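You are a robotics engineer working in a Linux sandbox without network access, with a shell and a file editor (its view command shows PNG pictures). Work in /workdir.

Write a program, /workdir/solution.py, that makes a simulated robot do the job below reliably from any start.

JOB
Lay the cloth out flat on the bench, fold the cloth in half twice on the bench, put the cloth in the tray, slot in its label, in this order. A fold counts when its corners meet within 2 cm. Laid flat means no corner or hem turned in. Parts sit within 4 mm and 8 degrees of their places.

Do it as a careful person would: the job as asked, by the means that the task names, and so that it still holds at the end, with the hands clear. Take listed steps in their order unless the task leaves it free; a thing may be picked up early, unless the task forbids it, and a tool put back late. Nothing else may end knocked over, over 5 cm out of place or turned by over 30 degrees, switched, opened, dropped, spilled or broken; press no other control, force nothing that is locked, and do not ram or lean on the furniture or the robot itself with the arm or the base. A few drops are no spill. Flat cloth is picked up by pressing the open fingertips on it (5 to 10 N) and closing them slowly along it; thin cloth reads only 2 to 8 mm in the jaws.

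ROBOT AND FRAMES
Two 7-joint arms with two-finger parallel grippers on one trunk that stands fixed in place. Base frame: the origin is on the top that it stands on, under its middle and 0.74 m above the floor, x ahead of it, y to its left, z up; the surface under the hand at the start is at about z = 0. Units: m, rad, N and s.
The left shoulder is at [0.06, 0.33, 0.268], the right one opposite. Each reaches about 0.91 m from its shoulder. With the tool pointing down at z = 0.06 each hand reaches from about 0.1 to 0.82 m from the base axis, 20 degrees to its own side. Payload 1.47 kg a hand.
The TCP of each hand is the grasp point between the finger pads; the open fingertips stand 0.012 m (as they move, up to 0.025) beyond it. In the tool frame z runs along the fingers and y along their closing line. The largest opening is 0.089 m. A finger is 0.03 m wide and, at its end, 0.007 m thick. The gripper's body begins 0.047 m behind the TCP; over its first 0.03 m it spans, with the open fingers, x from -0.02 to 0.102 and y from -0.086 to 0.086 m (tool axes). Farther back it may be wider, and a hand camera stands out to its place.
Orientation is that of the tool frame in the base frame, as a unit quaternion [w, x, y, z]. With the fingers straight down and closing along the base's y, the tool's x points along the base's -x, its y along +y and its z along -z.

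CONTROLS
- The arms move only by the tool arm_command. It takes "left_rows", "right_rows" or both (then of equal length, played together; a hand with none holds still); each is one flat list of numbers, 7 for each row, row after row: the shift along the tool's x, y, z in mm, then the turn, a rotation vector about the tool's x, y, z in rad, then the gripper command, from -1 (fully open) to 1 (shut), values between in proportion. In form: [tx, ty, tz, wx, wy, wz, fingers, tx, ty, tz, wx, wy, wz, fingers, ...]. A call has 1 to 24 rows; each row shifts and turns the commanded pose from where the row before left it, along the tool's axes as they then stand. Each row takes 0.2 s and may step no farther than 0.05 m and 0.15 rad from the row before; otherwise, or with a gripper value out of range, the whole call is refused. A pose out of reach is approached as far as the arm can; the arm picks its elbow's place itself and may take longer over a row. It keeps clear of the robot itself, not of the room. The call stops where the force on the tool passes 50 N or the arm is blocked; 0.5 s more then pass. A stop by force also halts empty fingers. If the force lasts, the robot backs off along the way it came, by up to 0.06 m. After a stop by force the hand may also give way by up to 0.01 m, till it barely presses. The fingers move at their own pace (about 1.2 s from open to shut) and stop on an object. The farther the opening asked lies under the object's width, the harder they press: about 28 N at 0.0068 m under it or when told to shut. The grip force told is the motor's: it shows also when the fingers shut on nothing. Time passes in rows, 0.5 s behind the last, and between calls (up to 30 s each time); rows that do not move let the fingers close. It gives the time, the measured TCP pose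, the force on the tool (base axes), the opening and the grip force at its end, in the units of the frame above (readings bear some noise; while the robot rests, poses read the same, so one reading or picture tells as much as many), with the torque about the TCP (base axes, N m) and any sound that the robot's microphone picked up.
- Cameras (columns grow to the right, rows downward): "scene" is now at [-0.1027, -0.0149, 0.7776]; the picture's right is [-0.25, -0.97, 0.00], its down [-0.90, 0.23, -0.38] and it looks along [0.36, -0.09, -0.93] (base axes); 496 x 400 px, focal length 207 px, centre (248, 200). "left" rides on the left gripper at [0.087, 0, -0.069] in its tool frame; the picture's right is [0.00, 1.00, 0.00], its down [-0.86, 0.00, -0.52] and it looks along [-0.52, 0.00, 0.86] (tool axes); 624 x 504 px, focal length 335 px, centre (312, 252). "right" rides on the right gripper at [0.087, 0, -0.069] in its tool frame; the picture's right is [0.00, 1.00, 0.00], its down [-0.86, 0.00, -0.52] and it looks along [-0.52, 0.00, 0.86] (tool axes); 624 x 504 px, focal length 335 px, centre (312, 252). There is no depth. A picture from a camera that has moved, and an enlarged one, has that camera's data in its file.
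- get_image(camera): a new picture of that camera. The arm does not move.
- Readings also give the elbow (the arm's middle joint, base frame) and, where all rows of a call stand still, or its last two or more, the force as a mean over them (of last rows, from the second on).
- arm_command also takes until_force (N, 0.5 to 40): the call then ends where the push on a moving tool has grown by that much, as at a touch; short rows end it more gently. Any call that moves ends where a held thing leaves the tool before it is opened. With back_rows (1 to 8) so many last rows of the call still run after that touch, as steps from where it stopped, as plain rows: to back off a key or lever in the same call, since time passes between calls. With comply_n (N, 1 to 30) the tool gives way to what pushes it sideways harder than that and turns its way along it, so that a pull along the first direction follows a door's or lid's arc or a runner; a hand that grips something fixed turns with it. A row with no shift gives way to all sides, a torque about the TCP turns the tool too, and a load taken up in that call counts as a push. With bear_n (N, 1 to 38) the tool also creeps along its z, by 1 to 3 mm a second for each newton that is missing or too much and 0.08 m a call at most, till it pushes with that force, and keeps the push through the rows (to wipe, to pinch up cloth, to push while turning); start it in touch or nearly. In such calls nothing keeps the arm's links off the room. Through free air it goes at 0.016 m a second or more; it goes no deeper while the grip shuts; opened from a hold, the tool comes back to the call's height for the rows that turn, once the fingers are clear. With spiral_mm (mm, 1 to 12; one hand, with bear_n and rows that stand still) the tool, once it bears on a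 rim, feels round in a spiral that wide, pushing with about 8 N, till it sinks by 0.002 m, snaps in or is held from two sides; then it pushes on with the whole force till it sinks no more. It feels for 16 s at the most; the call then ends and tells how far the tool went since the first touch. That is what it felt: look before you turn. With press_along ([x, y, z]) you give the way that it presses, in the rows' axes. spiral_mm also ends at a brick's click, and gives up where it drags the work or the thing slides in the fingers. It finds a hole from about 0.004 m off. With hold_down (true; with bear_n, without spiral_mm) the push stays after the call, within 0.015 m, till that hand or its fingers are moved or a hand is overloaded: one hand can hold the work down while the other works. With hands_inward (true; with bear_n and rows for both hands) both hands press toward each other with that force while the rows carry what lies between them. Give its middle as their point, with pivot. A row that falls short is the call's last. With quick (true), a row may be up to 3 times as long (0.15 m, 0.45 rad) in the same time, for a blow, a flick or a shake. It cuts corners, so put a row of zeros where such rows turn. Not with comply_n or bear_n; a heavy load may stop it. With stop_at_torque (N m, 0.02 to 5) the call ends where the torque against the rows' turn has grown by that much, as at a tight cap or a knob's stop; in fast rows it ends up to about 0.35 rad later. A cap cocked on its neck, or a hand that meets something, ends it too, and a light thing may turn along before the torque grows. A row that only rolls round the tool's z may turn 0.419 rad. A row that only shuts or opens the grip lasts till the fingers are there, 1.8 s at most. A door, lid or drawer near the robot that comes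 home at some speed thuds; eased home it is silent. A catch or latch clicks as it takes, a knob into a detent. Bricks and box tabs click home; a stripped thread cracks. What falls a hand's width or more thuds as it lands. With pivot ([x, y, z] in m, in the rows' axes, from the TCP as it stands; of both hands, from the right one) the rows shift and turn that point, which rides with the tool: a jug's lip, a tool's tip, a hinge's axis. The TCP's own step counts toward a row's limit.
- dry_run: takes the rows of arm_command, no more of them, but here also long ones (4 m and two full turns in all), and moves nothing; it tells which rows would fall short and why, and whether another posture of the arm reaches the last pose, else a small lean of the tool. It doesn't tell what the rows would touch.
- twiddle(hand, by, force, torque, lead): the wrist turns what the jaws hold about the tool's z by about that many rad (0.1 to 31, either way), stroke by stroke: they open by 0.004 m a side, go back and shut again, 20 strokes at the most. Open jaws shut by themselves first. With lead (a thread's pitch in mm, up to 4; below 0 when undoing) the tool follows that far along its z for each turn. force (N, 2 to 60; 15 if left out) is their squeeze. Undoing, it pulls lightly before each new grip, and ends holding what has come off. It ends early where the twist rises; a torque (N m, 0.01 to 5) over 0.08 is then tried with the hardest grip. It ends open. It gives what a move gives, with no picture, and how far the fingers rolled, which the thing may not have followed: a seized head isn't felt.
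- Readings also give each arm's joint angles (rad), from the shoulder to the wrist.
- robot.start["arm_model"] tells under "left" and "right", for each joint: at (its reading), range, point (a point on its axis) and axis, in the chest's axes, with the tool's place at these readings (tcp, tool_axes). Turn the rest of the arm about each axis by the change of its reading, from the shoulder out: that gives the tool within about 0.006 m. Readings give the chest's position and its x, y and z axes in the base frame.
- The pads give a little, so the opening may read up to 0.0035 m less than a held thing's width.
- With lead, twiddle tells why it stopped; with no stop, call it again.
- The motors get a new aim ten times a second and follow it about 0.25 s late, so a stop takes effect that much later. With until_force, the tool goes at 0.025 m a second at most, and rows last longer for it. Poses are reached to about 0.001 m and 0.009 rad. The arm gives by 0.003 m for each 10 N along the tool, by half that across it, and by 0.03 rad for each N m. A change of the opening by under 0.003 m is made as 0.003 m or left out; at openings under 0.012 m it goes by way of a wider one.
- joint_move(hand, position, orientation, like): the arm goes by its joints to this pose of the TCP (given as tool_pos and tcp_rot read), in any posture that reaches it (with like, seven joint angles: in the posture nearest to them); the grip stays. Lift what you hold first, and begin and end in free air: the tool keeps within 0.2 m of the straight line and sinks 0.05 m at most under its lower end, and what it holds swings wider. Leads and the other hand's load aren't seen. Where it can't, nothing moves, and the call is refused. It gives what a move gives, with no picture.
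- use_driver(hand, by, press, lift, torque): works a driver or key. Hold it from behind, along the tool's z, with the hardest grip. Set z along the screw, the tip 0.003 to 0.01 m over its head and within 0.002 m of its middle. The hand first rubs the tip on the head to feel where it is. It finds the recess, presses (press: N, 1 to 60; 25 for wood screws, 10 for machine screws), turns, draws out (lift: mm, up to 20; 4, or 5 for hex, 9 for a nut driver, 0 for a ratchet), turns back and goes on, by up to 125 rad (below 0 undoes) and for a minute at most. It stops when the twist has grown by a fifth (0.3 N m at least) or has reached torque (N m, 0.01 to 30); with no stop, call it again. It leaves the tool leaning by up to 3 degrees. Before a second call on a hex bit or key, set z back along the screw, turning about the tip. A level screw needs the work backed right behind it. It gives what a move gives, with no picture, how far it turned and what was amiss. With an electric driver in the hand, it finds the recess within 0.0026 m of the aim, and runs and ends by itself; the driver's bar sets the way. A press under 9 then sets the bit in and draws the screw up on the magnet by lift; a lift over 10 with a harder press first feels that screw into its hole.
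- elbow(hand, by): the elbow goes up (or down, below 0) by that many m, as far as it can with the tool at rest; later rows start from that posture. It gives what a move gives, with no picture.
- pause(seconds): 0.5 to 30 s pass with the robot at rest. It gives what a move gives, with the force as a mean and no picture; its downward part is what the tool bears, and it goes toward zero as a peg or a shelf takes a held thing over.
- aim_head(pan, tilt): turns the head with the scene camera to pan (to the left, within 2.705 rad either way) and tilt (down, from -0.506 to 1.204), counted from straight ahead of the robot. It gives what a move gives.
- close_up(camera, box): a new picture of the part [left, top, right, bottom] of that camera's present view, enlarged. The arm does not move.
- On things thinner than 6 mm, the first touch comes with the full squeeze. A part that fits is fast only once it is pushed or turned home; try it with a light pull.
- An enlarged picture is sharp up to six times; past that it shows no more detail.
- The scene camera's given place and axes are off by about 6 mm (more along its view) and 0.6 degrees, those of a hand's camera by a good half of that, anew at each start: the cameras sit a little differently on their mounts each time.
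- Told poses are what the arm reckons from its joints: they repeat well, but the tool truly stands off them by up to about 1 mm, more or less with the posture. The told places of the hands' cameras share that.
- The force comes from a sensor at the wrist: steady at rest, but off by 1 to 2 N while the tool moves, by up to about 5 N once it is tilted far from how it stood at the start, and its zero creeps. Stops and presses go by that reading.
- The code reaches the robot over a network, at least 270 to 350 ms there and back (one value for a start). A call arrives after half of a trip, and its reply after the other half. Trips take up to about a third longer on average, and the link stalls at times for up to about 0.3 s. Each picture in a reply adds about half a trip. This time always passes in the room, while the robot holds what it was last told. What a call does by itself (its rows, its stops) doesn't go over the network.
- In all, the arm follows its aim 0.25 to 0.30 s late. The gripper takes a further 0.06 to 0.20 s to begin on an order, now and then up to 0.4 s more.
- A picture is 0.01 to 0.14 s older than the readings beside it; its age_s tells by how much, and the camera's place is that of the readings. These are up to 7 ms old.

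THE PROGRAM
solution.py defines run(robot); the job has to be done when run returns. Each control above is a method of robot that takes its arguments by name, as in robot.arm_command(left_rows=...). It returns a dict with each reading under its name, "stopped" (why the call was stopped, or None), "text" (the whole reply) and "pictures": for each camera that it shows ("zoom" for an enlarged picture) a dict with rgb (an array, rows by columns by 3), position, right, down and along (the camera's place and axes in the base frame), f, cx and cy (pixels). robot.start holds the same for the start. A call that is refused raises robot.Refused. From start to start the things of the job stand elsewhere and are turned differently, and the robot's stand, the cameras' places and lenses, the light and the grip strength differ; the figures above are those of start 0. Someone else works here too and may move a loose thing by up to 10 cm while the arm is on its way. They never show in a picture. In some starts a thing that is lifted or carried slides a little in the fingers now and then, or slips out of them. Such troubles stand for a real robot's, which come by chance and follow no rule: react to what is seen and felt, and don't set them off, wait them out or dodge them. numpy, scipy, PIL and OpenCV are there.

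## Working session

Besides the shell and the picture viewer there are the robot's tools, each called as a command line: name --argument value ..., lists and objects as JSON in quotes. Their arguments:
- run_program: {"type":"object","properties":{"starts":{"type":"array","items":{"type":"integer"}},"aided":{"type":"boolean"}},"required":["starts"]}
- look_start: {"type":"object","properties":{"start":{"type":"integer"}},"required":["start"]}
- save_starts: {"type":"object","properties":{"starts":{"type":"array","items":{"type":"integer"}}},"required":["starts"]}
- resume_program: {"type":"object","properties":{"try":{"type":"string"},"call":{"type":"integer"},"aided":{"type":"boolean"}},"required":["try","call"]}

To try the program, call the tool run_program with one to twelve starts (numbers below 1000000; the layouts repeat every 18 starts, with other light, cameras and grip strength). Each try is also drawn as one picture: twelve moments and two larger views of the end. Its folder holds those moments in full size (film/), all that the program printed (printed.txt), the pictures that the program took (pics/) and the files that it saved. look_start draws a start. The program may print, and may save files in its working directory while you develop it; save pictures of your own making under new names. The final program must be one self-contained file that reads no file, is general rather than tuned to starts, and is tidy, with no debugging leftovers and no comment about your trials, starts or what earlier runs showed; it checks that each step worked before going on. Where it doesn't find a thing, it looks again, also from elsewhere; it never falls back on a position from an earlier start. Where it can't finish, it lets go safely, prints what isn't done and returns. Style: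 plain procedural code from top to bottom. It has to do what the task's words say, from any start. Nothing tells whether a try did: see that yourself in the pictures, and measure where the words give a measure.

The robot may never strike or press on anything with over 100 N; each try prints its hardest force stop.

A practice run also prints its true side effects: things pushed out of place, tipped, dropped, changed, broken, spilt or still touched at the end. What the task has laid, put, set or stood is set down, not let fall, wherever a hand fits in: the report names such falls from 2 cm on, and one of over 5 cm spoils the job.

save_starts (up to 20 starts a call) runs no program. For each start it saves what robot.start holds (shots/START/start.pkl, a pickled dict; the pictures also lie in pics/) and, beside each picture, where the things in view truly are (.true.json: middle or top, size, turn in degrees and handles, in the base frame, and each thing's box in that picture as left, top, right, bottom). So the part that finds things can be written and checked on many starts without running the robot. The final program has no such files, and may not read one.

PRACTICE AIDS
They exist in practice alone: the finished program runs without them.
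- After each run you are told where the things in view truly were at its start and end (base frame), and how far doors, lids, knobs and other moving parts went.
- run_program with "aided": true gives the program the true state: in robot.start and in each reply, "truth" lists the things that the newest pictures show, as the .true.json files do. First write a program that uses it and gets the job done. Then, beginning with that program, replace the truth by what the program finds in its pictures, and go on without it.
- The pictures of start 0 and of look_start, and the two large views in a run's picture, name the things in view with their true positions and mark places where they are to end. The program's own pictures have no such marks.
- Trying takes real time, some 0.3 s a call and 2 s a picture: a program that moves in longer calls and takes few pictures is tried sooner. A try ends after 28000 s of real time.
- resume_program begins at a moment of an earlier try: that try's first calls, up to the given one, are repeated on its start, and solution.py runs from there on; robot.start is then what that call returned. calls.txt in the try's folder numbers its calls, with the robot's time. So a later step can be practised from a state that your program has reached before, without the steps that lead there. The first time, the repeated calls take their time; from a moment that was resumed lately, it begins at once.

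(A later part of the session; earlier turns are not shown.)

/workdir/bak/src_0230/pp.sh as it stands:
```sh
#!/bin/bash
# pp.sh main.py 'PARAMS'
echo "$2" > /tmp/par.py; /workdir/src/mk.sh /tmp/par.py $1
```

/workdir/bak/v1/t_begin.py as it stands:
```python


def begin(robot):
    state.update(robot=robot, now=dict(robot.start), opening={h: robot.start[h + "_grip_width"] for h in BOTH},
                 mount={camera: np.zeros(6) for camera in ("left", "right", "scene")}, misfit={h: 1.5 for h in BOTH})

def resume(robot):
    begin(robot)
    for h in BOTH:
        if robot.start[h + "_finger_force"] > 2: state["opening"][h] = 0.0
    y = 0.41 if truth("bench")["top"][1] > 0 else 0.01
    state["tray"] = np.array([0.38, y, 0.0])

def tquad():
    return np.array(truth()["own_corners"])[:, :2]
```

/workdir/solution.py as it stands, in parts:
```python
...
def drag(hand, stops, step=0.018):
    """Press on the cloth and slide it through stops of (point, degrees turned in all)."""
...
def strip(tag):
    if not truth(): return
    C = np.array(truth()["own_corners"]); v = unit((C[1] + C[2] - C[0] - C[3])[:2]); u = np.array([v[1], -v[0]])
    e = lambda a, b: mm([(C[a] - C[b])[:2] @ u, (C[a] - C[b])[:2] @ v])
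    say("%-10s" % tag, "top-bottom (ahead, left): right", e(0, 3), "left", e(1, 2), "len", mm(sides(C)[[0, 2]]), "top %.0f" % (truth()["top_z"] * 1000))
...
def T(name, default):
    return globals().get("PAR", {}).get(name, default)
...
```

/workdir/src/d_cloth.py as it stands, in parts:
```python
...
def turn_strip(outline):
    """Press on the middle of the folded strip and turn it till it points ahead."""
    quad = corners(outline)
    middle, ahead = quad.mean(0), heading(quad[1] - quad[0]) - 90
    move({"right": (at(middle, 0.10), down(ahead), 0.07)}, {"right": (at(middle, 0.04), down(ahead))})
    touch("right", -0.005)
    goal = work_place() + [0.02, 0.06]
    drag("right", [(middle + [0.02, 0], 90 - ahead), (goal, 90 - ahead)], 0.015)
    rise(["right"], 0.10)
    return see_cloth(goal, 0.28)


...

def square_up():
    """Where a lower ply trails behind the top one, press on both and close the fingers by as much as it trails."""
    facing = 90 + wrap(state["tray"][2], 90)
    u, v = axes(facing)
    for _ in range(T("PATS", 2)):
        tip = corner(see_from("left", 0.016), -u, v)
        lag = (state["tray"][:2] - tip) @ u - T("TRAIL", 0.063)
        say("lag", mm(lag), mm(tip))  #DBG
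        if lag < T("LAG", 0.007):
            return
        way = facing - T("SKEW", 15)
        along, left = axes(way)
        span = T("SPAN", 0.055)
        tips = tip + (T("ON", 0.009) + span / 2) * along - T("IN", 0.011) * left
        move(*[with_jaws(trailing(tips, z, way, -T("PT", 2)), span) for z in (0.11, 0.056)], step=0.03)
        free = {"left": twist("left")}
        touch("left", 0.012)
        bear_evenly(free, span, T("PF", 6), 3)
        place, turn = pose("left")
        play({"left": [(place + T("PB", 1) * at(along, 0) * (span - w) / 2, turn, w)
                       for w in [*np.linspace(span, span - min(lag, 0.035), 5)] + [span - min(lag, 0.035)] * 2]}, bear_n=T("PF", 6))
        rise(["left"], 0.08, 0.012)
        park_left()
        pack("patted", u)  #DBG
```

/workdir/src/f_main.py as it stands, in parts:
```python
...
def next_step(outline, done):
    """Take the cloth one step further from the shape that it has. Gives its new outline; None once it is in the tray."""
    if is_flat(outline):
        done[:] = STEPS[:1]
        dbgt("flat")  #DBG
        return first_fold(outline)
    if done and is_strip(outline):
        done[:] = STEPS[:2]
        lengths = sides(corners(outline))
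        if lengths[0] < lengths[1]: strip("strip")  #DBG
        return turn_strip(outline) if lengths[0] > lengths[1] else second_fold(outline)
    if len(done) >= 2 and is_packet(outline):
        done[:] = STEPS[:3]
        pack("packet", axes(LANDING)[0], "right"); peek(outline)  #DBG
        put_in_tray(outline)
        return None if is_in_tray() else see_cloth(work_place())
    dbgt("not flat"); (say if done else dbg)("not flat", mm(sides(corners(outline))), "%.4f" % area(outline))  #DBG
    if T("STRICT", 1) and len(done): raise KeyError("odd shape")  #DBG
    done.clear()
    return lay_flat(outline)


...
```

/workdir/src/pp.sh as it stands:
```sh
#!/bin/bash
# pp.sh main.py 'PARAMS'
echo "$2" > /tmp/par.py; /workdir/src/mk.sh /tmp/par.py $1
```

```bash
cd /workdir/src; cat e_label.py
```

```text
# ---------------------------------------------------------------- the label

def card_grip(across):
    """Jaws that close along this heading. Close by the shoulder, the wrist leans away to leave the elbow room."""
    holder = state["tray"][:2] - 0.11 * axes(state["tray"][2])[0] - shoulder("left")[:2]
    return down(wrap(across, 180) - 90, -np.sign(holder[1]) * np.clip(200 * (0.36 - np.linalg.norm(holder)), 0, 25))


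def see_card():
    """The card in its stand behind the tray; None if the stand is empty. The tray is found anew as well."""
    for shift in ([0, 0], [0.01, -0.03]):
        u = axes(state["tray"][2])[0]
        near = state["tray"][:2] + 0.17 * u + shift
        swing_to("left", at(near - 0.082 * u, 0.25), down(state["tray"][2]))
        open_wide("left")
        view = snap("left")
        note_tray(view)
        card = find_card(view, near)
        if card is not None:
            return card
    return None


def draw_label(card):
    """Grip the card in its stand. Gives where the middle of its foot is in the tool's frame."""
    turn = card_grip(card[2])
    grip = at(card, CARD_TOP + 0.002) - 0.018 * at(turn[:2, 2], 0)
    dbg("card", mm(card[:2]), "%.1f" % card[2], "tray", mm(state["tray"][:2]), "%.1f" % wrap(state["tray"][2]))  #DBG
    move({"left": (at(grip, 0.12), turn, 0.03)})
    move({"left": (grip, turn)}, step=0.015)
    set_jaws(["left"], 0.0)
    if not holds("left"):
        raise Trouble("the label was not gripped")
    dcard("gripped")  #DBG
    return pose("left")[1].T @ (at(card, 0.009) - pose("left")[0])


def seat():
    """Where the label's head is once it stands in the tray's holder."""
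    return at(state["tray"][:2] - 0.1086 * axes(state["tray"][2])[0], HOLDER["floor"] + FOOT)


def see_label():
    """Look for the label in the holder and over the tray, then all around it. Gives its head and axes."""
    for shift in ([-0.02, 0], [0.19, -0.03], [0, -0.27], [0.17, 0.08], [0.15, -0.2], [-0.13, 0], [0, 0.16], [-0.1, -0.25]):
        swing_to("left", *overlook("left", state["tray"][:2] + shift, 0.22))
        open_wide("left")
        label = find_label("left", seat() if shift == [-0.02, 0] else None)
        if label is not None:
            dlabel(label)  #DBG
            return label
    raise KeyError("label not found")  #DBG
    raise Trouble("the label was not found")


def lies_flat(card):
    return card[2, 2] > 0.965


def edge_grip(head, card):
    """Pose for taking a card by its head's short edges. A flat card is caught only by the corners of leaning fingertips."""
    along = unit(at(card[:, 0], card[2, 0] * (abs(card[2, 0]) > 0.07)))
    up = unit([0, 0, 1] - along[2] * along)
    turn = np.array([np.cross(up, along), along, -up]).T
    if not lies_flat(card):
        return head + 0.008 * up, turn, up
    turn = turn @ Rotation.from_euler("y", LEAN, degrees=True).as_matrix()
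    return head - turn @ CORNER, turn, up


def lift_by_edges(hand, head, card):
    """Look at a lying card from close by and lift it. Gives its axes as it lay."""
    grip, turn, up = edge_grip(head, card)
    swing_to(hand, grip + 0.16 * up, turn)
    move({hand: (grip + 0.09 * up, turn, OPEN)})
    head, card = find_label(hand, head) or (head, card)
    dlabel((head, card))  #DBG
    grip, turn, up = edge_grip(head, card)
    move(*[{hand: (grip + height * up, turn)} for height in (0.09, 0.02)], step=0.02)
    free = {hand: twist(hand)}
    felt = play(route([{hand: (grip - 0.012 * up, turn)}], 0.003), until_force=3)
    dbg("edges", bool(felt), mm(pose(hand)[0] - grip))  #DBG
    if felt:
        bear_evenly(free, OPEN, 5, 4)
    for openings in ([0.086, 0.086, 0.083, 0.083], [0.08] * 3, [0.077] * 3, [0.077] * 2):
        play({hand: [(*pose(hand), opening) for opening in openings]}, **({"bear_n": 4} if felt else {}))
    dbg("closed", (1000 * pose(hand)[0]).round(1), "w %.1f" % (1000 * width(hand)), state["now"][hand + "_finger_force"], state["now"][hand + "_wrist_force"])  #DBG
    rise([hand], 0.14, 0.008)
    if not holds(hand):
        raise Trouble("the label was not gripped")
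    return card


def pass_label():
    """The left hand takes the card from the right one by its faces. Gives where its foot is in the left tool's frame."""
    head, right, left = at(work_place() + [0.02, 0.1], 0.16), down(90, -30 - LEAN), down(0, 0, -60)
    move({"right": (head - right @ CORNER, right)}, step=0.02)
    if not holds("right"):
        raise Trouble("the label slipped out")
    swing_to("left", head - 0.1 * left[:, 2], left)
    set_jaws(["left"], 0.022)
    move({"left": (head - 0.016 * left[:, 2], left)}, step=0.01)
    set_jaws(["left"], 0.0)
    if not holds("left"):
        raise Trouble("the label was not handed over")
    set_jaws(["right"], OPEN)
    move({"right": (head - 0.09 * right[:, 2], right)}, step=0.015)
    dcard("passed")  #DBG
    park_right()
    swing_to("left", at(state["tray"][:2] - [0.11, 0.02], 0.2), card_grip(state["tray"][2]))
    return np.array([0.0, 0.0, 0.016 + FOOT])


def regain_label(head, card):
    """Slot in a fallen card by way of the right hand; one that it cannot take as it lies is laid on the free bench."""
    hand = "right" if np.linalg.norm((head - shoulder("right"))[:2]) < 0.66 else "left"
    if hand == "right":
        swing_to("left", *overlook("left", state["tray"][:2] + [0.0, 0.32], 0.28))
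    card = lift_by_edges(hand, head, card)
    if hand == "right" and lies_flat(card):
        slot_label(pass_label())
        return
    turn = down(-90 * SIDE[hand], -LEAN * lies_flat(card))
    move(*[{hand: (at(work_place() + [0.0, 0.05], z), turn)} for z in (0.14, 0.07)], step=0.02)
    touch(hand, -0.014)
    set_jaws([hand], OPEN)
    rise([hand], 0.14)
    park_right()


def feel(foot, across, along):
    """Lower the card by the tray's holder till it meets something. Gives the height of its foot there."""
    u, v = axes(state["tray"][2])
    turn, point = card_grip(state["tray"][2]), state["tray"][:2] + (across - 0.1086) * u + along * v
    here = pose("left")[0] + pose("left")[1] @ foot
    clear = 0.071 if np.linalg.norm(here[:2] - point) < 0.02 else 0.095
    rise(["left"], clear - (pose("left")[1] @ foot)[2], 0.01)
    move({"left": (at(point, clear) - turn @ foot, turn)}, step=0.02)
    play(route([{"left": (at(point, 0.033) - turn @ foot, turn)}], 0.003), until_force=4)
    height = (pose("left")[0] + pose("left")[1] @ foot)[2]
    dcard("feel %s h %.1f" % (mm([across, along]), height * 1000))  #DBG
    if not holds("left"):
        raise Trouble("the label slipped out")
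    return height


def what_is_under(foot, across, along):
    height = feel(foot, across, along)
    return next((part for part, level in HOLDER.items() if abs(height - level) < 0.0025), None)


def seat_label(foot):
    """Feel for the holder's back plate, then for its slot and the slot's ends. Gives whether the card went home."""
    across = -0.0025
    part = what_is_under(foot, across, 0.0)
    while part == "end" and across > -0.008:
        across -= 0.002
        part = what_is_under(foot, across, 0.0)
    for along in [0.0] + [0.0013 * k * side for k in range(1, 6) for side in (-1, 1)]:
        if part == "end":
            part = what_is_under(foot, across, along)
        while part == "back" and across < 0.006:
            across += 0.001
            part = what_is_under(foot, across, along)
    return part == "floor"


def slot_label(foot):
    """Carry the card to its slot. If it has slid in the fingers, find its foot anew on the tray's side wall."""
    for _ in range(4):
        if seat_label(foot):
            set_jaws(["left"], 0.02)
            rise(["left"], 0.14, 0.015)
            return
        foot = foot + pose("left")[1].T @ [0, 0, RIM - feel(foot, 0.04, -0.108)]
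    raise Trouble("the label did not go into its slot")


def is_seated(head, turn):
    """Whether a label that is seen with this head and these axes stands in the tray's holder."""
    dbg("seated?", mm(head - seat()), turn[2].round(2))  #DBG
    return np.linalg.norm(head - seat()) < 0.008 and abs(turn[2, 2]) < 0.3
```

```bash
cd /workdir/src; cat c_find.py; cat dbg.py t_none.py t_cloth.py
```

```text
# ---------------------------------------------------------------- finding things

def park_left():
    """The left hand waits over the tray, out of the right hand's way."""
    move({"left": (*overlook("left", state["tray"][:2] + [0.03, 0], 0.25), OPEN)})


def park_right():
    """The right hand waits beside the free bench, out of the left hand's way."""
    swing_to("right", *overlook("right", work_place() - [0.0, 0.22], 0.28))


def note_tray(view):
    """Take the tray's place from a view that shows it; once known, the side of its holder is kept."""
    tray = find_wooden(view, TRAY, 4)
    if tray is not None:
        known = state.get("tray", tray)[2]
        state["tray"] = np.r_[tray[:2], wrap(known + wrap(tray[2] - known, 90))]
    return tray is not None


def find_tray(guesses):
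    """Look down on the tray from the left hand, over each guess in turn and then over the places around."""
    around = [guesses[0] + shift for shift in ([0.0, 0.1], [0.0, -0.1], [-0.1, 0.0], [0.1, 0.0])]
    for point in guesses + around:
        swing_to("left", *overlook("left", point + [0.03, 0], 0.25))
        open_wide("left")
        if note_tray(snap("left")):
            return
    raise Trouble("the tray was not found")


def see_cloth(guess, z=0.33):
    """The whole outline of the cloth, seen from the right hand, which looks around if it has to."""
    others = [guess + shift for shift in ([0, -0.2], [0.15, 0], [-0.15, -0.3], [0, 0.2])]
    for _ in range(8):
        move({"right": (*overlook("right", guess, z), OPEN)})
        outline, whole = cloth_outline(snap("right"))
        if outline is None:
            guess, z = others.pop(0) if others else guess, 0.33
        elif whole and np.linalg.norm(centre(outline) - guess) < 0.06:
            dbg("seen", mm(corners(outline)), mm(sides(corners(outline))), "%.4f" % area(outline))  #DBG
            return outline
        else:
            guess, z = centre(outline), z if whole else min(z + 0.05, 0.38)
    raise Trouble("the cloth was not found")


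def look_round():
    """Find the tray and the cloth, beginning with what the first pictures show. Gives the cloth's outline."""
    views = {camera: prepare(picture, camera) for camera, picture in state["robot"].start["pictures"].items()}
    tray = find_wooden(views["scene"], TRAY, 4)
    find_tray(([] if tray is None else [tray[:2]]) + [pose("left")[0][:2]])
    seen = [cloth_outline(views[camera])[0] for camera in ("scene", "right")]
    guess = centre(np.concatenate([outline for outline in seen if outline is not None] or [[pose("right")[0][:2]]]))
    swing_to("right", *overlook("right", guess, 0.33))
    return see_cloth(guess)


def dbg(*a):
    np.set_printoptions(precision=4, suppress=True, linewidth=200)
    with open("log.txt", "a") as f: print("[%.0f]" % state["now"]["time"], *a, file=f)
def say(*a):
    dbg(*a); print(*a)
def truth(name="cloth"):
    t = state["now"].get("truth")
    if not t: return None
    for x in (t["things"] if isinstance(t, dict) else t):
        if x["name"] == name: return x
def mm(a):
    return (np.array(a) * 1000).round().astype(int).tolist()
def dbgt(tag):
    c = truth()
    if c:
        C = np.array(c["own_corners"]); D = np.linalg.norm(C[:, None] - C[None], axis=2)
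        others = [(mm(t["centre"]), t["yaw"]) for t in state["now"]["truth"] if t["name"] in ("tray", "label card") and "centre" in t]
        if others != state.get("others", others): dbg("OTHERS", state["others"], "->", others)
        state["others"] = others
        dbg("  TRUE", tag, "open %.2f top %.3f" % (c["lies_open"], c["top_z"]), mm(C), "sides", mm(sides(C)), "max %.0f" % (D.max() * 1000))
def dzoom(hand, view, point, w):
    u, v = project(view, point); h = w * 0.7
    H, W = view["rgb"].shape[:2]
    u = np.clip(u, w / 2 + 1, W - 1 - w / 2); v = np.clip(v, h / 2 + 1, H - 1 - h / 2)
    return prepare(call("close_up", camera=hand, box=[int(u - w / 2), int(v - h / 2), int(u + w / 2), int(v + h / 2)])["pictures"]["zoom"], hand)
def dhand(tag, hands=BOTH):
    n = state["now"]
    for h in hands: dbg("  ", tag, h, n[h + "_tool_pos"], "F", n[h + "_wrist_force"], "w", n[h + "_grip_width"], "q", n[h + "_joint angles"])
def rel(tag):
    C = np.array(truth()["own_corners"]); D = np.linalg.norm(C[:, None] - C[None], axis=2)
    say("%-10s" % tag, "mean", mm(C.mean(0)), "rel", mm(C - C.mean(0)), "pairs %.0f %.0f max %.0f top %.0f" % (D[0, 3] * 1000, D[1, 2] * 1000, D.max() * 1000, truth()["top_z"] * 1000))
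def dpull(tag):
    l, r = pose("left")[0], pose("right")[0]; d = unit(l - r); n = state["now"]
    dbg("   %s apart %.1f pull %.1f %.1f w %.1f %.1f z %.0f %.0f" % (tag, np.linalg.norm(l - r) * 1000, -np.dot(n["left_wrist_force"], d), np.dot(n["right_wrist_force"], d), width("left") * 1000, width("right") * 1000, l[2] * 1000, r[2] * 1000))
def strip(tag):
    if not truth(): return
    C = np.array(truth()["own_corners"]); v = unit((C[1] + C[2] - C[0] - C[3])[:2]); u = np.array([v[1], -v[0]])
    e = lambda a, b: mm([(C[a] - C[b])[:2] @ u, (C[a] - C[b])[:2] @ v])
    say("%-10s" % tag, "top-bottom (ahead, left): right", e(0, 3), "left", e(1, 2), "len", mm(sides(C)[[0, 2]]), "top %.0f" % (truth()["top_z"] * 1000))
_call = call
def call(control, **args):
    reply = _call(control, **args)
    if state.get("trace") is not None and control == "arm_command":
        o, u, v = state["trace"]; out = []
        for h in BOTH:
            p, r = pose(h); n = state["now"]
            out.append("%s u %.1f v %.1f z %.1f roll %.0f yaw %.0f Fu %.1f Fv %.1f Fz %.1f w %.1f" % (h[0], (p[:2] - o) @ u * 1000, (p[:2] - o) @ v * 1000, p[2] * 1000, r[:2, 2] @ u * 1000, r[:2, 0] @ u * 1000,
                       np.dot(n[h + "_wrist_force"][:2], u), np.dot(n[h + "_wrist_force"][:2], v), n[h + "_wrist_force"][2], width(h) * 1000))
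        dbg(" | ".join(out))
    return reply
def dry(*stops):
    rows = {}
    for hand in stops[0]:
        place, turn = pose(hand); rows[hand + "_rows"] = []
        for stop in stops:
            p, r = stop[hand][:2]
            rows[hand + "_rows"] += [*(turn.T @ (p - place) * 1000), *Rotation.from_matrix(turn.T @ r).as_rotvec(), float(np.clip(1 - 2 * state["opening"][hand] / OPEN, -1, 1))]
            place, turn = p, r
    return state["robot"].dry_run(**{k: [float(x) for x in r] for k, r in rows.items()})["text"]
def local(tag, u, cam="left"):
    if not state["robot"].start.get("truth"): return
    if cam != "right": snap(cam)
    if not truth(): return say(tag, "cloth not in view")
    C = np.array(truth()["own_corners"]); D = np.linalg.norm(C[:, None] - C[None], axis=2); R = C - C.mean(0)
    say("%-8s" % tag, "along", mm(R[:, :2] @ u), "lat", mm(R[:, :2] @ [-u[1], u[0]]), "z", mm(R[:, 2]), "rot %.0f max %.0f top %.0f" % ((R[0] - R[1] + R[3] - R[2])[:2] @ [-u[1], u[0]] * 500, D.max() * 1000, truth()["top_z"] * 1000))
def T(name, default):
    return globals().get("PAR", {}).get(name, default)
def dcard(tag):
    n = state["now"]; p, r = pose("left")
    if state["robot"].start.get("truth") and not tag.startswith(("feel", "gripped")): snap("left")
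    c = truth("label card")
    dbg(tag, "w %.1f" % (width("left") * 1000), "tcp", (p * 1000).round(1), "elbow", mm(n["left_elbow"]), "" if not c else ("card", mm(c["centre"]), "in tool", mm(r.T @ (c["centre"] - p)), c["yaw"], c["tilt"], mm(c["foot_top_z"])))
    if c and tag == "end": say("card", mm(c["centre"]), c["yaw"], c["tilt"])
def dlabel(label):
    c = truth("label card")
    if c: dbg("label err", mm(label[0] - 0.011 * label[1][:, 1] - c["centre"]), "yaw %.0f/%.0f" % (heading(label[1][:, 0]), c["yaw"]), "tilt %.0f/%.0f" % (np.degrees(np.arccos(label[1][2, 2])), c["tilt"]))
def pack(tag, u, cam="left"):
    if not state["robot"].start.get("truth"): return
    if cam == "both": snap("right")
    if cam != "right": snap("left")
    if not truth(): return say(tag, "cloth not in view")
    C = np.array(truth()["own_corners"]); D = np.linalg.norm(C[:, None] - C[None], axis=2); R = (C - C.mean(0)) * 1000
    a, l = R[:, :2] @ u, R[:, :2] @ [-u[1], u[0]]
    if tag == "hang": a = R[:, 2]
    say("%-8s" % tag, "al", a.round().astype(int).tolist(), "lat", l.round().astype(int).tolist(),
        "| outer %.0f inner %.0f gap %.0f rot %.0f m %.0f MAX %.0f top %.0f" % (a[1] - a[0], a[2] - a[3], (a[0] + a[1] - a[2] - a[3]) / 2, (l[0] - l[1] + l[3] - l[2]) / 2, l[0] - l[1] - l[3] + l[2], D.max() * 1000, truth()["top_z"] * 1000))
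def prelift():
    if not state["robot"].start.get("truth") or not T("PRE", 0): return
    views = {h: snap(h) for h in BOTH}
    tips = {h: (pose(h)[0] + TIPS * pose(h)[1][:, 2])[:2] for h in BOTH}
    v = unit(tips["left"] - tips["right"]); u = np.array([v[1], -v[0]])
    C = (tquad() - tips["left"]) @ np.array([u, v]).T * 1000
    say("prelift  along", C[:, 0].round().astype(int).tolist(), "lat", C[:, 1].round().astype(int).tolist(), "| outer %.0f inner %.0f" % (C[0, 0] + C[1, 0], C[3, 0] + C[2, 0]))
    for h in BOTH:
        o = cloth_outline(views[h], 0.004)[0]
        dbg("   ", h, [mm((corner(o, u * s, v * t) - tips["left"]) @ np.array([u, v]).T) for s, t in ((1, 1), (-1, 1), (1, -1), (-1, -1))])
def landings(end, half):
    u, v = axes(LANDING)
    for name, V in T("LV", []):
        def stop(s, z, t=42, side=0.0, yaw=0.0, wide=0.0): return pair(end - s * u + side * v, z, LANDING + yaw, half + wide, 90, (8, 14), t)
        path = V.get("PATH", ((0.16, 0.175), (0.145, 0.135), (0.06, 0.09), (0.022, 0.06), (0.0, 0.044)))
        try:
            move(stop(*path[0]), step=0.015)
            move(*[stop(*p) for p in path[1:]], step=V.get("STEP", 0.012))
            pack(name, u)
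            move(stop(0.04, 0.09), stop(0.12, 0.15), stop(0.14, 0.18), step=0.02)
        except Trouble as t: say(name, t)
    if T("LV", []): move(pair(end - 0.16 * u, 0.175, LANDING, half, 90, (8, 14), 42), step=0.015)
def peek(outline):
    if not T("PEEK", 0): return
    c = corners(outline, LANDING)[3]
    for name, place, turn in (("top", at(c + axes(0)[0] * -0.02, 0.10), down(0)), ("side", at(c + axes(-60)[0] * 0.075, 0.075), down(-60, 35))):
        try:
            swing_to("right", place + [0, 0, 0.06], turn); move({"right": (place, turn, OPEN)})
            v = snap("right"); dzoom("right", v, at(c, 0.003), 160)
            dbg("peek", name, np.array(truth()["own_corners"]).round(4).tolist() if truth() else None)
        except (Trouble, state["robot"].Refused) as t: say("peek", name, t)
    rise(["right"], 0.2)



def run(robot):
    begin(robot)
    print({k: v for k, v in PAR.items() if k != "GRIPS"})
    do_cloth([])
```

```bash
cd /workdir/src; ls -lt t_*.py | head -30; cat t_two.py; cat t_cyc.py | head -70; cat mk.sh; cd ..; ls -d */ | head -20; ls runs 2>/dev/null | tail -50
```

```text
-rw-r--r-- 1 agent agent  167 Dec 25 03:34 t_pat.py
-rw-r--r-- 1 agent agent 1349 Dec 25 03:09 t_ridge.py
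-rw-r--r-- 1 agent agent  110 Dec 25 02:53 t_cloth.py
-rw-r--r-- 1 agent agent 1505 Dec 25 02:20 t_s3.py
-rw-r--r-- 1 agent agent 1484 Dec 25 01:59 t_s2.py
-rw-r--r-- 1 agent agent 1758 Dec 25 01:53 t_s.py
-rw-r--r-- 1 agent agent  320 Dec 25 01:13 t_r.py
-rw-r--r-- 1 agent agent    1 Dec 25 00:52 t_none.py
-rw-r--r-- 1 agent agent  946 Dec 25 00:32 t_drop.py
-rw-r--r-- 1 agent agent 2062 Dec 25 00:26 t_pick.py
-rw-r--r-- 1 agent agent 1801 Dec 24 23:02 t_land.py
-rw-r--r-- 1 agent agent 3624 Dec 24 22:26 t_cyc.py
-rw-r--r-- 1 agent agent  299 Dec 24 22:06 t_begin.py
-rw-r--r-- 1 agent agent  415 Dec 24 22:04 t_x.py
-rw-r--r-- 1 agent agent  171 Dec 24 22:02 t_f.py
-rw-r--r-- 1 agent agent 1782 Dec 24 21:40 t_e1.py
-rw-r--r-- 1 agent agent  371 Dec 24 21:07 t_lab0.py
-rw-r--r-- 1 agent agent  124 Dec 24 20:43 t_lab.py
-rw-r--r-- 1 agent agent   91 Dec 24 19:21 t_h.py
-rw-r--r-- 1 agent agent  166 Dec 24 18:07 t_g.py
-rw-r--r-- 1 agent agent 2936 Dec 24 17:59 t_c7.py
-rw-r--r-- 1 agent agent  219 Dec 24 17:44 t_q.py
-rw-r--r-- 1 agent agent 2677 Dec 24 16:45 t_c6.py
-rw-r--r-- 1 agent agent 2277 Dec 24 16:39 t_c5.py
-rw-r--r-- 1 agent agent 2229 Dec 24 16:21 t_c4.py
-rw-r--r-- 1 agent agent 1964 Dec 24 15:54 t_c3.py
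-rw-r--r-- 1 agent agent 2491 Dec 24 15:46 t_c2.py
-rw-r--r-- 1 agent agent 2262 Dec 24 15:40 t_c.py
-rw-r--r-- 1 agent agent 2744 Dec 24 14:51 t_u.py
-rw-r--r-- 1 agent agent  290 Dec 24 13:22 t_all.py

def run(robot):
    begin(robot)
    find_tray()
    outline = find_cloth()
    outline = lay_flat(outline); dbg("flat?", is_flat(outline))
    outline, ahead = first_fold(outline)
    outline = turn_strip(outline, ahead)
    outline = second_fold(outline)

def run(robot):
    resume(robot)
    H = "left"
    outline = cloth_outline(snap("right"), 0.006)[0]
    seen, ahead = fold_edge(outline)
    C = tquad(); order = [1, 2, 3, 0] if (C.mean(0) - seen) @ axes(ahead)[1] > 0 else [0, 3, 2, 1]
    sgn = 1 if order[0] == 1 else -1
    last = [None]
    def show(tag, u):
        C = np.array(truth()["own_corners"])[order]; R = C - C.mean(0); D = np.linalg.norm(C[:, None] - C[None], axis=2)
        now = np.array([R[:, :2] @ u, sgn * R[:, :2] @ [-u[1], u[0]]])
        say("%-9s" % tag, "al", mm(now[0]), "lat", mm(now[1]), "max %.0f top %.0f" % (D.max() * 1000, truth()["top_z"] * 1000), *([] if last[0] is None else ["| d", mm((now - last[0])[0]), mm((now - last[0])[1])]))
        last[0] = now
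    move({"right": overlook("right", work_place() - [0.0, 0.22], 0.28)})
    park_left(); snap("left")
    floor, tag = 0.0, "start"
    tray, facing = state["tray"][:2], 90 + wrap(state["tray"][2], 90)
    for k in range(T("N", 3) + 1):
        move(with_jaws(trailing(seen - 0.045 * axes(ahead)[0], 0.15 + floor, ahead, 0), OPEN))
        outline = cloth_outline(snap("left"), 0.006 + floor, 0.62 if k else 0.52)[0]
        edge, ahead = fold_edge(outline)
        u, v = axes(ahead)
        show(tag, u)
        if k == T("N", 3): return
        V = T("V", [{}]); V = V[k % len(V)]
        W0, F, SV = V.get("W0", 0.04), V.get("F", 12), V.get("SV", 0.0) * sgn
        edge = edge + SV * v
        if V.get("EDGE") is None:
            hold = trailing
            spot = edge + (W0 / 2 - V.get("DEPTH", 0.028)) * u
            move(*[with_jaws(hold(spot, z + floor, ahead, V.get("T0", 3)), W0) for z in (0.07, 0.05)], step=0.02)
            pinch([H], W0, F, V.get("TRIES", 3), at(-u, 0) * V.get("BACK", 1.0))
        else:
            def hold(tips, z, way, tilt):
                return {"left": (at(tips + TIPS * np.sin(np.radians(tilt)) * axes(way)[0], z), down(way - 180, -tilt, 0))}
            spot = edge - V["EDGE"] * u
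            swing_to("left", *hold(spot, 0.12, ahead, 0)["left"])
            move(*[with_jaws(hold(spot, z + floor, ahead, 0), W0) for z in (0.07, 0.05)], step=0.02)
            pinch([H], W0, F, V.get("TRIES", 3))
        tag = "w %.1f" % (1000 * width(H))
        if T("PICS", 0): snap(H)
        tips = pose(H)[0][:2]
        move(*[hold(tips - (b - (0 if k else 0.65 * (z - 0.05))) * u, z + floor, ahead, t) for b, z, t in V.get("LIFT", ((0.008, 0.05, 0), (0.025, 0.13, 0), (0.025, 0.20, 0)))], step=0.012)
        u, v = axes(facing)
        path = V.get("LAND", ((-0.07, 0.205, 0), (-0.06, 0.15, 0), (-0.015, 0.115, 0), (0.035, 0.08, 0), (0.058, 0.05, 0)))
        move(hold(tray + SV * v + path[0][0] * u, path[0][1], facing, path[0][2]), step=0.02)
        tag += "/%.1f" % (1000 * width(H))
        if T("PICS", 0): snap(H); local(" hang", u)
        move(*[hold(tray + SV * v + f * u, z, facing, t) for f, z, t in path[1:]], step=V.get("STEP", 0.012))
        if V.get("PRESS"):
            force, opening, shift = V["PRESS"]
            play(route([{H: (at(pose(H)[0], 0.03), pose(H)[1])}], 0.003), until_force=3)
            play({H: [(pose(H)[0] + at(u, 0) * shift * s, pose(H)[1], opening * s) for s in np.linspace(0, 1, 6)]}, bear_n=force)
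            set_jaws([H], opening)
        else:
            set_jaws([H], V.get("WO", 0.026))
        if V.get("OUT"): move({H: (pose(H)[0] + at(V["OUT"] * u, 0.02), pose(H)[1])}, step=0.012)
        rise([H], 0.12, 0.012)
        floor, seen, ahead = 0.014, tray + 0.07 * u, facing
        if V.get("EDGE") is not None: swing_to("left", *trailing(seen - 0.045 * u, 0.16, ahead, 0)["left"])
#!/bin/bash
cd /workdir/src; cat a_base.py b_see.py c_find.py d_cloth.py e_label.py f_main.py dbg.py t_begin.py "$@" > ../solution.py
__pycache__/
bak/
dev/
pics/
runs/
shots/
src/
start0/
201_start78
202_start78
203_start78
204_start111
204_start79
204_start80
204_start81
204_start82
204_start83
204_start84
204_start85
205_start78
206_start112
206_start113
206_start114
206_start115
206_start116
206_start117
206_start118
206_start119
206_start120
206_start121
206_start122
206_start123
207_start124
207_start125
207_start126
207_start127
207_start128
207_start130
207_start131
207_start132
207_start133
207_start134
207_start135
207_start136
208_start137
208_start138
208_start139
208_start140
208_start141
208_start142
208_start143
208_start144
208_start145
208_start146
208_start148
208_start149
209_start125
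210_start125
```

```bash
cd /workdir/runs; for d in 207_* 208_*; do echo "== $d"; grep -hE "^(strip|packet|in tray |scoop|ridge)" $d/printed.txt | cut -c1-150; done; ls 207_start125 207_start125/film; cat ../src/t_pat.py ../src/t_begin.py
```

```text
== 207_start124
strip      top-bottom (ahead, left): right [4, 4] left [-14, 0] len [292, 296] top 15
ridge [9, 3] 0 56
ridge [3, 3] 0 60
packet   al [8, -3, -6, 1] lat [0, -6, 7, -2] | outer -10 inner -7 gap 5 rot -1 m 15 MAX 16 top 24
scoop 2.4
in tray  al [4, 0, -3, -1] lat [3, -12, 7, 1] | outer -4 inner -2 gap 4 rot 4 m 21 MAX 19 top 41
== 207_start125
strip      top-bottom (ahead, left): right [2, -9] left [-9, -4] len [294, 289] top 14
ridge [3, 3] 0 56
packet   al [5, -2, -8, 6] lat [-1, -6, 6, 1] | outer -7 inner -13 gap 2 rot -0 m 9 MAX 14 top 23
scoop 3.6
in tray  al [4, 9, -15, 1] lat [-1, -1, 3, -2] | outer 5 inner -17 gap 14 rot -2 m 4 MAX 25 top 37
== 207_start126
strip      top-bottom (ahead, left): right [4, -1] left [-13, 0] len [293, 292] top 14
ridge [3, 4] 0 56
packet   al [4, -3, -1, 0] lat [2, -9, 8, -1] | outer -7 inner -1 gap 1 rot 1 m 20 MAX 17 top 24
scoop 6.7
in tray  al [4, 3, -4, -3] lat [2, -6, 7, -3] | outer -0 inner -2 gap 7 rot -1 m 18 MAX 15 top 39
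== 207_start127
strip      top-bottom (ahead, left): right [0, -2] left [-9, -4] len [289, 291] top 14
ridge [4, 3] 0 56
packet   al [3, 0, -5, 2] lat [0, -6, 4, 1] | outer -3 inner -7 gap 3 rot 1 m 9 MAX 11 top 25
scoop 8.4
in tray  al [6, 4, -9, -1] lat [6, -7, 1, 0] | outer -2 inner -8 gap 10 rot 6 m 14 MAX 16 top 36
== 207_start128
strip      top-bottom (ahead, left): right [4, -1] left [-16, 1] len [293, 291] top 15
ridge [3, 9] 0 56
ridge [3, 5] 0 60
packet   al [6, -1, -5, 0] lat [1, -6, 8, -2] | outer -7 inner -5 gap 5 rot -2 m 16 MAX 14 top 23
scoop 3.2
in tray  al [3, -1, -1, 0] lat [1, -8, 8, 0] | outer -4 inner -1 gap 1 rot 1 m 18 MAX 16 top 38
== 207_start130
strip      top-bottom (ahead, left): right [1, -3] left [-13, -2] len [293, 293] top 15
ridge [3, 4] 0 56
packet   al [1, 6, -5, -1] lat [-3, 0, 8, -5] | outer 5 inner -4 gap 7 rot -8 m 10 MAX 14 top 22
scoop 2.9
in tray  al [2, 13, -13, -2] lat [-3, 4, 5, -7] | outer 12 inner -10 gap 15 rot -10 m 5 MAX 26 top 36
== 207_start131
strip      top-bottom (ahead, left): right [-1, -1] left [-11, -3] len [291, 293] top 15
ridge [4, 10] 0 56
ridge [3, 7] 0 60
packet   al [1, 3, -1, -2] lat [-7, 0, 12, -5] | outer 2 inner 1 gap 4 rot -12 m 9 MAX 19 top 20
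scoop 7.7
in tray  al [2, 9, -8, -4] lat [-3, 0, 9, -5] | outer 7 inner -4 gap 11 rot -8 m 11 MAX 19 top 36
== 207_start132
strip      top-bottom (ahead, left): right [6, -3] left [-14, 0] len [294, 291] top 15
ridge [4, 3] 0 56
packet   al [4, -1, -6, 2] lat [0, -5, 6, -1] | outer -5 inner -7 gap 4 rot -0 m 12 MAX 12 top 23
scoop 4.3
in tray  al [3, 11, -11, -2] lat [-1, 0, 4, -4] | outer 8 inner -9 gap 14 rot -4 m 7 MAX 22 top 36
== 207_start133
strip      top-bottom (ahead, left): right [4, -3] left [-14, 0] len [294, 291] top 15
ridge [3, 4] 0 56
packet   al [3, 0, -4, 1] lat [1, -5, 7, -3] | outer -3 inner -5 gap 3 rot -3 m 17 MAX 13 top 22
scoop 6.8
in tray  al [-2, 11, -6, -3] lat [4, -8, 5, -1] | outer 13 inner -3 gap 9 rot 3 m 18 MAX 21 top 38
== 207_start134
strip      top-bottom (ahead, left): right [4, -6] left [-7, -2] len [294, 290] top 14
ridge [4, 4] 0 56
packet   al [6, 0, -7, 1] lat [6, -6, 1, -1] | outer -6 inner -8 gap 6 rot 5 m 13 MAX 14 top 26
scoop 2.0
in tray  al [3, 0, -4, 1] lat [2, -7, 6, -2] | outer -2 inner -6 gap 3 rot 1 m 16 MAX 13 top 39
== 207_start135
strip      top-bottom (ahead, left): right [5, -6] left [-10, -3] len [294, 291] top 14
ridge [3, 9] 0 56
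ridge [4, 4] 0 60
packet   al [2, 2, -4, -1] lat [-3, -3, 8, -3] | outer 0 inner -3 gap 5 rot -5 m 11 MAX 12 top 22
scoop 0.0
scoop 3.5
in tray  al [-5, 13, -4, -3] lat [-1, -2, 6, -3] | outer 18 inner -1 gap 8 rot -4 m 10 MAX 19 top 38
== 207_start136
strip      top-bottom (ahead, left): right [3, -3] left [-8, -4] len [293, 294] top 14
ridge [3, 4] 0 56
packet   al [1, 4, -5, 0] lat [-3, 0, 7, -3] | outer 3 inner -5 gap 5 rot -6 m 7 MAX 12 top 21
scoop 3.5
in tray  al [-3, 10, -6, -2] lat [-2, 0, 5, -3] | outer 13 inner -5 gap 8 rot -5 m 6 MAX 18 top 37
== 208_start137
strip      top-bottom (ahead, left): right [0, 1] left [-9, -5] len [286, 292] top 14
ridge [3, 7] 0 60
packet   al [5, 3, -7, -1] lat [-2, -6, 8, 0] | outer -3 inner -6 gap 8 rot -2 m 11 MAX 17 top 24
scoop 8.3 54
in tray  al [-15, 50, -16, -19] lat [4, -13, 7, 3] | outer 65 inner 3 gap 35 rot 7 m 21 MAX 72 top 52
== 208_start138
strip      top-bottom (ahead, left): right [3, 1] left [-11, -6] len [290, 297] top 14
ridge [4, 4] 0 60
packet   al [3, 0, -5, 1] lat [-2, -5, 8, -1] | outer -3 inner -6 gap 4 rot -3 m 13 MAX 14 top 22
scoop 7.7 64
in tray  al [-6, 13, -2, -4] lat [1, -5, 8, -4] | outer 19 inner 2 gap 7 rot -3 m 18 MAX 20 top 37
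== 208_start139
strip      top-bottom (ahead, left): right [2, -6] left [-8, -5] len [293, 292] top 14
ridge [3, 7] 0 60
packet   al [1, 3, -5, 0] lat [0, -1, 3, -2] | outer 2 inner -6 gap 5 rot -2 m 6 MAX 9 top 23
scoop 9.6 54
scoop 8.4 59
in tray  al [8, 5, -9, -3] lat [2, 0, 1, -4] | outer -3 inner -6 gap 13 rot -2 m 7 MAX 17 top 52
== 208_start140
strip      top-bottom (ahead, left): right [2, -6] left [-10, -4] len [294, 292] top 14
ridge [4, 5] 0 60
packet   al [2, 3, -5, 0] lat [-4, -1, 6, -1] | outer 0 inner -6 gap 5 rot -5 m 5 MAX 13 top 23
scoop 4.3 64
in tray  al [-12, 14, -3, 0] lat [1, -3, 2, -1] | outer 26 inner -3 gap 2 rot 1 m 7 MAX 26 top 44
== 208_start141
strip      top-bottom (ahead, left): right [6, -6] left [-6, -3] len [294, 291] top 13
ridge [5, 3] 0 60
packet   al [3, 1, -6, 2] lat [-3, 0, 7, -4] | outer -3 inner -7 gap 4 rot -7 m 8 MAX 14 top 22
scoop 7.2 64
in tray  al [23, -17, -15, 8] lat [-3, -5, 9, -1] | outer -40 inner -23 gap 6 rot -3 m 12 MAX 40 top 53
== 208_start142
strip      top-bottom (ahead, left): right [1, 1] left [-9, -7] len [288, 296] top 14
ridge [4, 3] 0 60
== 208_start143
strip      top-bottom (ahead, left): right [5, -4] left [-6, 0] len [294, 290] top 14
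ridge [5, 9] 0 60
ridge [4, 3] 0 66
packet   al [1, 2, -2, -1] lat [-1, -2, 8, -5] | outer 2 inner -1 gap 3 rot -6 m 14 MAX 13 top 22
scoop 6.1 64
in tray  al [7, -2, -2, -3] lat [3, -6, 9, -5] | outer -8 inner 0 gap 5 rot -3 m 23 MAX 15 top 48
== 208_start144
strip      top-bottom (ahead, left): right [4, -1] left [-6, -5] len [290, 294] top 13
ridge [4, 3] 0 60
packet   al [4, 1, -6, 0] lat [-2, -1, 6, -3] | outer -4 inner -6 gap 5 rot -4 m 8 MAX 13 top 22
scoop 4.7 64
in tray  al [-10, 10, -2, 2] lat [-1, -4, 3, 1] | outer 20 inner -4 gap 1 rot 1 m 5 MAX 20 top 43
== 208_start145
strip      top-bottom (ahead, left): right [4, -7] left [-10, -2] len [291, 287] top 14
ridge [5, 7] 0 60
packet   al [2, 1, -4, 1] lat [-2, -1, 7, -4] | outer -1 inner -5 gap 3 rot -6 m 10 MAX 12 top 22
scoop 5.5 54
in tray  al [-3, 6, -4, 1] lat [6, -4, 4, -6] | outer 10 inner -6 gap 3 rot 0 m 18 MAX 14 top 33
== 208_start146
strip      top-bottom (ahead, left): right [2, -4] left [-8, -9] len [290, 295] top 13
ridge [10, 3] 0 60
ridge [3, 6] 0 66
packet   al [1, 11, -9, -3] lat [-2, 1, 4, -3] | outer 10 inner -6 gap 11 rot -5 m 5 MAX 19 top 21
scoop 5.5 54
in tray  al [10, 2, -12, 0] lat [2, -1, 2, -2] | outer -9 inner -11 gap 12 rot -0 m 7 MAX 22 top 52
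== 208_start148
strip      top-bottom (ahead, left): right [2, -6] left [-6, -5] len [292, 291] top 14
ridge [4, 3] 0 60
packet   al [4, 1, -5, 0] lat [1, -2, 4, -3] | outer -3 inner -5 gap 5 rot -1 m 10 MAX 9 top 23
scoop 7.9 54
in tray  al [-10, 41, -17, -14] lat [7, -2, -7, 1] | outer 51 inner -3 gap 31 rot 9 m 2 MAX 60 top 56
== 208_start149
strip      top-bottom (ahead, left): right [3, -5] left [-7, -3] len [292, 290] top 14
ridge [4, 4] 0 60
packet   al [4, 1, -5, 0] lat [-2, 0, 7, -4] | outer -3 inner -5 gap 6 rot -6 m 9 MAX 13 top 22
scoop 5.9 64
in tray  al [24, -26, -4, 5] lat [1, -7, 8, -2] | outer -50 inner -9 gap -2 rot -0 m 18 MAX 51 top 50
207_start125:
calls.txt
film
film.png
log.txt
pics
printed.txt
solution.py

207_start125/film:
00_0s.png
01_18s.png
02_35s.png
03_47s.png
04_66s.png
05_77s.png
06_100s.png
07_113s.png
08_132s.png
09_150s.png
10_180s.png
11_199s.png


def run(robot):
    resume(robot); print(PAR)
    pack("before", axes(90)[0])
    square_up()
    v = snap("left"); dzoom("left", v, at(tquad().mean(0), 0.02), 200)


def resume(robot):
    begin(robot)
    for h in BOTH:
        if robot.start[h + "_finger_force"] > 0.8: state["opening"][h] = 0.0
    y = 0.41 if truth("bench")["top"][1] > 0 else 0.01
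    state["tray"] = np.array([0.38, y, 0.0])

def tquad():
    return np.array(truth()["own_corners"])[:, :2]
```

```bash
cd /workdir/runs; cut -c1-160 207_start125/calls.txt | sed -n 50,90p; nproc
```

```text
50 113.0 s get_image
51 113.6 s get_image
52 115.8 s arm_command
53 118.6 s arm_command
54 121.0 s arm_command
55 123.1 s arm_command
56 132.4 s arm_command
57 135.7 s arm_command
58 140.3 s arm_command
59 145.4 s arm_command
60 147.3 s arm_command
61 150.0 s arm_command
62 153.3 s joint_move
63 155.6 s joint_move
64 157.2 s arm_command
65 157.6 s get_image
66 159.8 s joint_move
67 161.4 s arm_command
68 162.6 s joint_move
69 162.9 s get_image
70 166.9 s arm_command
71 167.3 s get_image
72 169.9 s arm_command
73 173.0 s arm_command
74 174.6 s arm_command
75 176.1 s arm_command
76 177.6 s arm_command
77 179.9 s arm_command
78 185.8 s arm_command
79 190.5 s arm_command
80 193.0 s arm_command
81 195.3 s arm_command
82 197.2 s arm_command
83 197.6 s get_image
84 198.3 s get_image
2
```

```bash
cd /workdir/runs; ls 207_start125/pics | head -70 | tr '\n' ' '; echo; cut -c1-230 207_start125/log.txt; grep -n "PAR=" 207_start125/solution.py 208_start140/solution.py | cut -c1-300
```

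```text
000_left.json 000_left.png 000_right.json 000_right.png 000_scene.json 000_scene.png 002_left.json 002_left.png 006_right.json 006_right.png 016_right.json 016_right.png 020_left.json 020_left.png 021_right.json 021_right.png 035_left.json 035_left.png 036_right.json 036_right.png 038_left.json 038_left.png 039_right.json 039_right.png 042_left.json 042_left.png 043_right.json 043_right.png 053_right.json 053_right.png 061_right.json 061_right.png 066_left.json 066_left.png 067_right.json 067_right.png 085_right.json 085_right.png 090_left.json 090_left.png 092_left.json 092_left.png 107_left.json 107_left.png 108_left.json 108_left.png 
[0] find scene 2 0.81 [  0.3705   0.0086 181.4111]
[4] calibrate left [ 0.2  0.2  1.8  3.7  3.5 -0.7] 0.66
[4] find left 2 0.84 [  0.3806   0.0102 360.0826]
[12] calibrate right [ 2.4  1.4  1.  -1.1 -2.9  6.3] 0.73
[12] seen [[385, -780], [344, -578], [69, -661], [110, -796]] [206, 287, 141, 276] 0.0479
[12]   TRUE not flat open 0.59 top 0.031 [[383, -780, 3], [343, -575, 5], [65, -658, 1], [105, -789, 1]] sides [209, 290, 137, 278] max 341
[12] not flat [206, 287, 141, 276] 0.0479
[32] calibrate right [ 2.6  1.2  0.7 -2.3 -4.8  6.2] 0.56
[32] seen [[505, -455], [519, -174], [225, -162], [232, -438]] [281, 294, 276, 273] 0.0786
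[32]   TRUE flat open 0.95 top 0.009 [[504, -453, 3], [518, -173, 5], [219, -159, 1], [230, -437, 1]] sides [280, 299, 278, 274] max 409
[38] calibrate left [  7.4  -7.8  10.8 -59.3  -7.4  80. ] 1.39
[38] calibrate right [ 2.4  1.4  0.7 -1.5 -3.2  5.4] 0.44
[38] far corners [505, -456] [519, -172] hands [500, -430, 89] [511, -198, 89] true [[504, -453, 3], [518, -173, 5], [219, -159, 1], [230, -437, 1]]
[48] uneven [ 0.73 -0.12]
[60]    lifted apart 232.4 pull 3.7 3.8 w 2.4 2.4 z 330 330
[68] far corners [441, -460] [358, -188] hands [339, -473, 105] [268, -249, 107] true [[346, -475, 67], [271, -244, 69], [406, -173, 1], [476, -443, 1]]
[70] far corners [466, -449] [384, -178] hands [364, -458, 79] [295, -233, 79] true [[371, -457, 41], [297, -227, 42], [408, -171, 2], [475, -443, 1]]
[74] far corners [474, -445] [416, -167] hands [420, -437, 51] [367, -209, 52] true [[427, -437, 13], [370, -203, 14], [416, -167, 2], [471, -444, 1]]
[77]    over apart 234.7 pull 5.8 6.2 w 2.7 2.4 z 35 36
[88] calibrate right [ 2.4  1.6  1.   0.9 -3.2  5.2] 0.38
[88] seen [[474, -451], [439, -159], [289, -175], [333, -476]] [294, 151, 304, 143] 0.0419
[105] calibrate right [ 2.5  1.3  1.1 -1.4 -4.3  5.5] 0.59
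[105] seen [[561, -326], [559, -182], [265, -182], [259, -330]] [144, 294, 148, 302] 0.0412
[105] strip      top-bottom (ahead, left): right [2, -9] left [-9, -4] len [294, 289] top 14
[123] uneven [ 0.22 -0.24]
[132] ridge [3, 3] 0 56
[136] short left [ 0.4087 -0.1973  0.185 ] [ 0.      0.0022 -0.0098]
[157] calibrate right [ 2.3  1.5  0.9  0.5 -2.3  5. ] 0.32
[157] seen [[398, -421], [469, -281], [333, -211], [270, -346]] [157, 153, 148, 148] 0.0212
[157] packet   al [5, -2, -8, 6] lat [-1, -6, 6, 1] | outer -7 inner -13 gap 2 rot -0 m 9 MAX 14 top 23
[163] calibrate left [ 0.3  0.6  1.7  7.   2.5 -0.6] 0.67
[163] find left 2 0.83 [  0.3808   0.0101 360.1039]
[163] packet [153, 148, 148, 157] 0.0212
[167] calibrate left [ 0.5  0.1  1.8  1.5  0.9 -0.4] 0.91
[167] packet [153, 147, 146, 157] 0.0209
[175] uneven [1.23]
[176] uneven [0.69]
[178] uneven [0.49]
[180] scoop 3.6
[197] calibrate left [ 0.2  0.4  1.7  5.4  3.5 -0.6] 0.66
[197] in tray  al [4, 9, -15, 1] lat [-1, -1, 3, -2] | outer 5 inner -17 gap 14 rot -2 m 4 MAX 25 top 37
[197] calibrate left [ 0.4  0.5  1.7  6.   2.2 -0.3] 0.67
[197] in tray? [[75, -81], [69, 75], [-87, 60], [-67, -86]] [157, 157, 147, 142] 0.0214
207_start125/solution.py:1267:import os; R=os.urandom(4); OP=0.056; PAR=dict(F1A=(2.5,4.0)[R[0]%2], F1U=0.003, F1V=(0.0,0.003)[R[1]%2], PROPPED=0.0072, CTRIES=6, GRIPS=((0,OP),(0,0.06),(0,0.058),(0,0.062),(0,0.066)))
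208_start140/solution.py:1267:import os; R=os.urandom(4); PAR=dict(W=(0.054,0.064)[R[0]%2], F=(12,18)[R[1]%2], F1A=2.5, F1U=0.003, F1V=-0.001, PROPPED=0.0072, CTRIES=6, GRIPS=((0,0.06),(0,0.066),(0,0.056),(0,0.062),(0,0.058)))
```

```bash
cd /workdir/src; cp -r /workdir/src /workdir/bak/src_0400; python3 - <<'E'
s=open('d_cloth.py').read()
s=s.replace('''    drag("right", [(middle + [0.02, 0], 90 - ahead), (goal, 90 - ahead)], 0.015)
''','''    over = T("OVER", 0)
    drag("right", [(middle + [0.02, 0], 90 - ahead + over), (goal + [T("BX", 0.0), 0], 90 - ahead + over), (goal, 90 - ahead)], 0.015)
''')
i=s.index('\n\ndef square_up')
open('t_square.py','w').write(s[i:])
s=s[:i]
open('d_cloth.py','w').write(s)
s=open('f_main.py').read()
s=s.replace('''        if lengths[0] < lengths[1]: strip("strip")  #DBG''','''        strip("strip" if lengths[0] < lengths[1] else "unturned")  #DBG''')
open('f_main.py','w').write(s)
E
tail -5 d_cloth.py
./pp.sh t_cloth.py 'import os; R=os.urandom(4); PAR=dict(OVER=(6,12,12,18)[R[0]%4], BX=(0.0,0.02)[R[2]%2], F1A=2.5, F1U=0.003, F1V=(0.0,0.003)[R[1]%2], PROPPED=0.0072, CTRIES=6, GRIPS=((0,0.056),(0,0.06),(0,0.058),(0,0.062),(0,0.066)))'; python3 -c "import ast;ast.parse(open('/workdir/solution.py').read())"
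```

```text
    if outline is None:
        return False
    offsets = (corners(outline) - state["tray"][:2]) @ np.transpose(axes(state["tray"][2]))
    say("in tray?", mm(offsets), mm(sides(corners(outline))), "%.4f" % area(outline))  #DBG
    return np.abs(offsets.mean(0)).max() < 0.07
```

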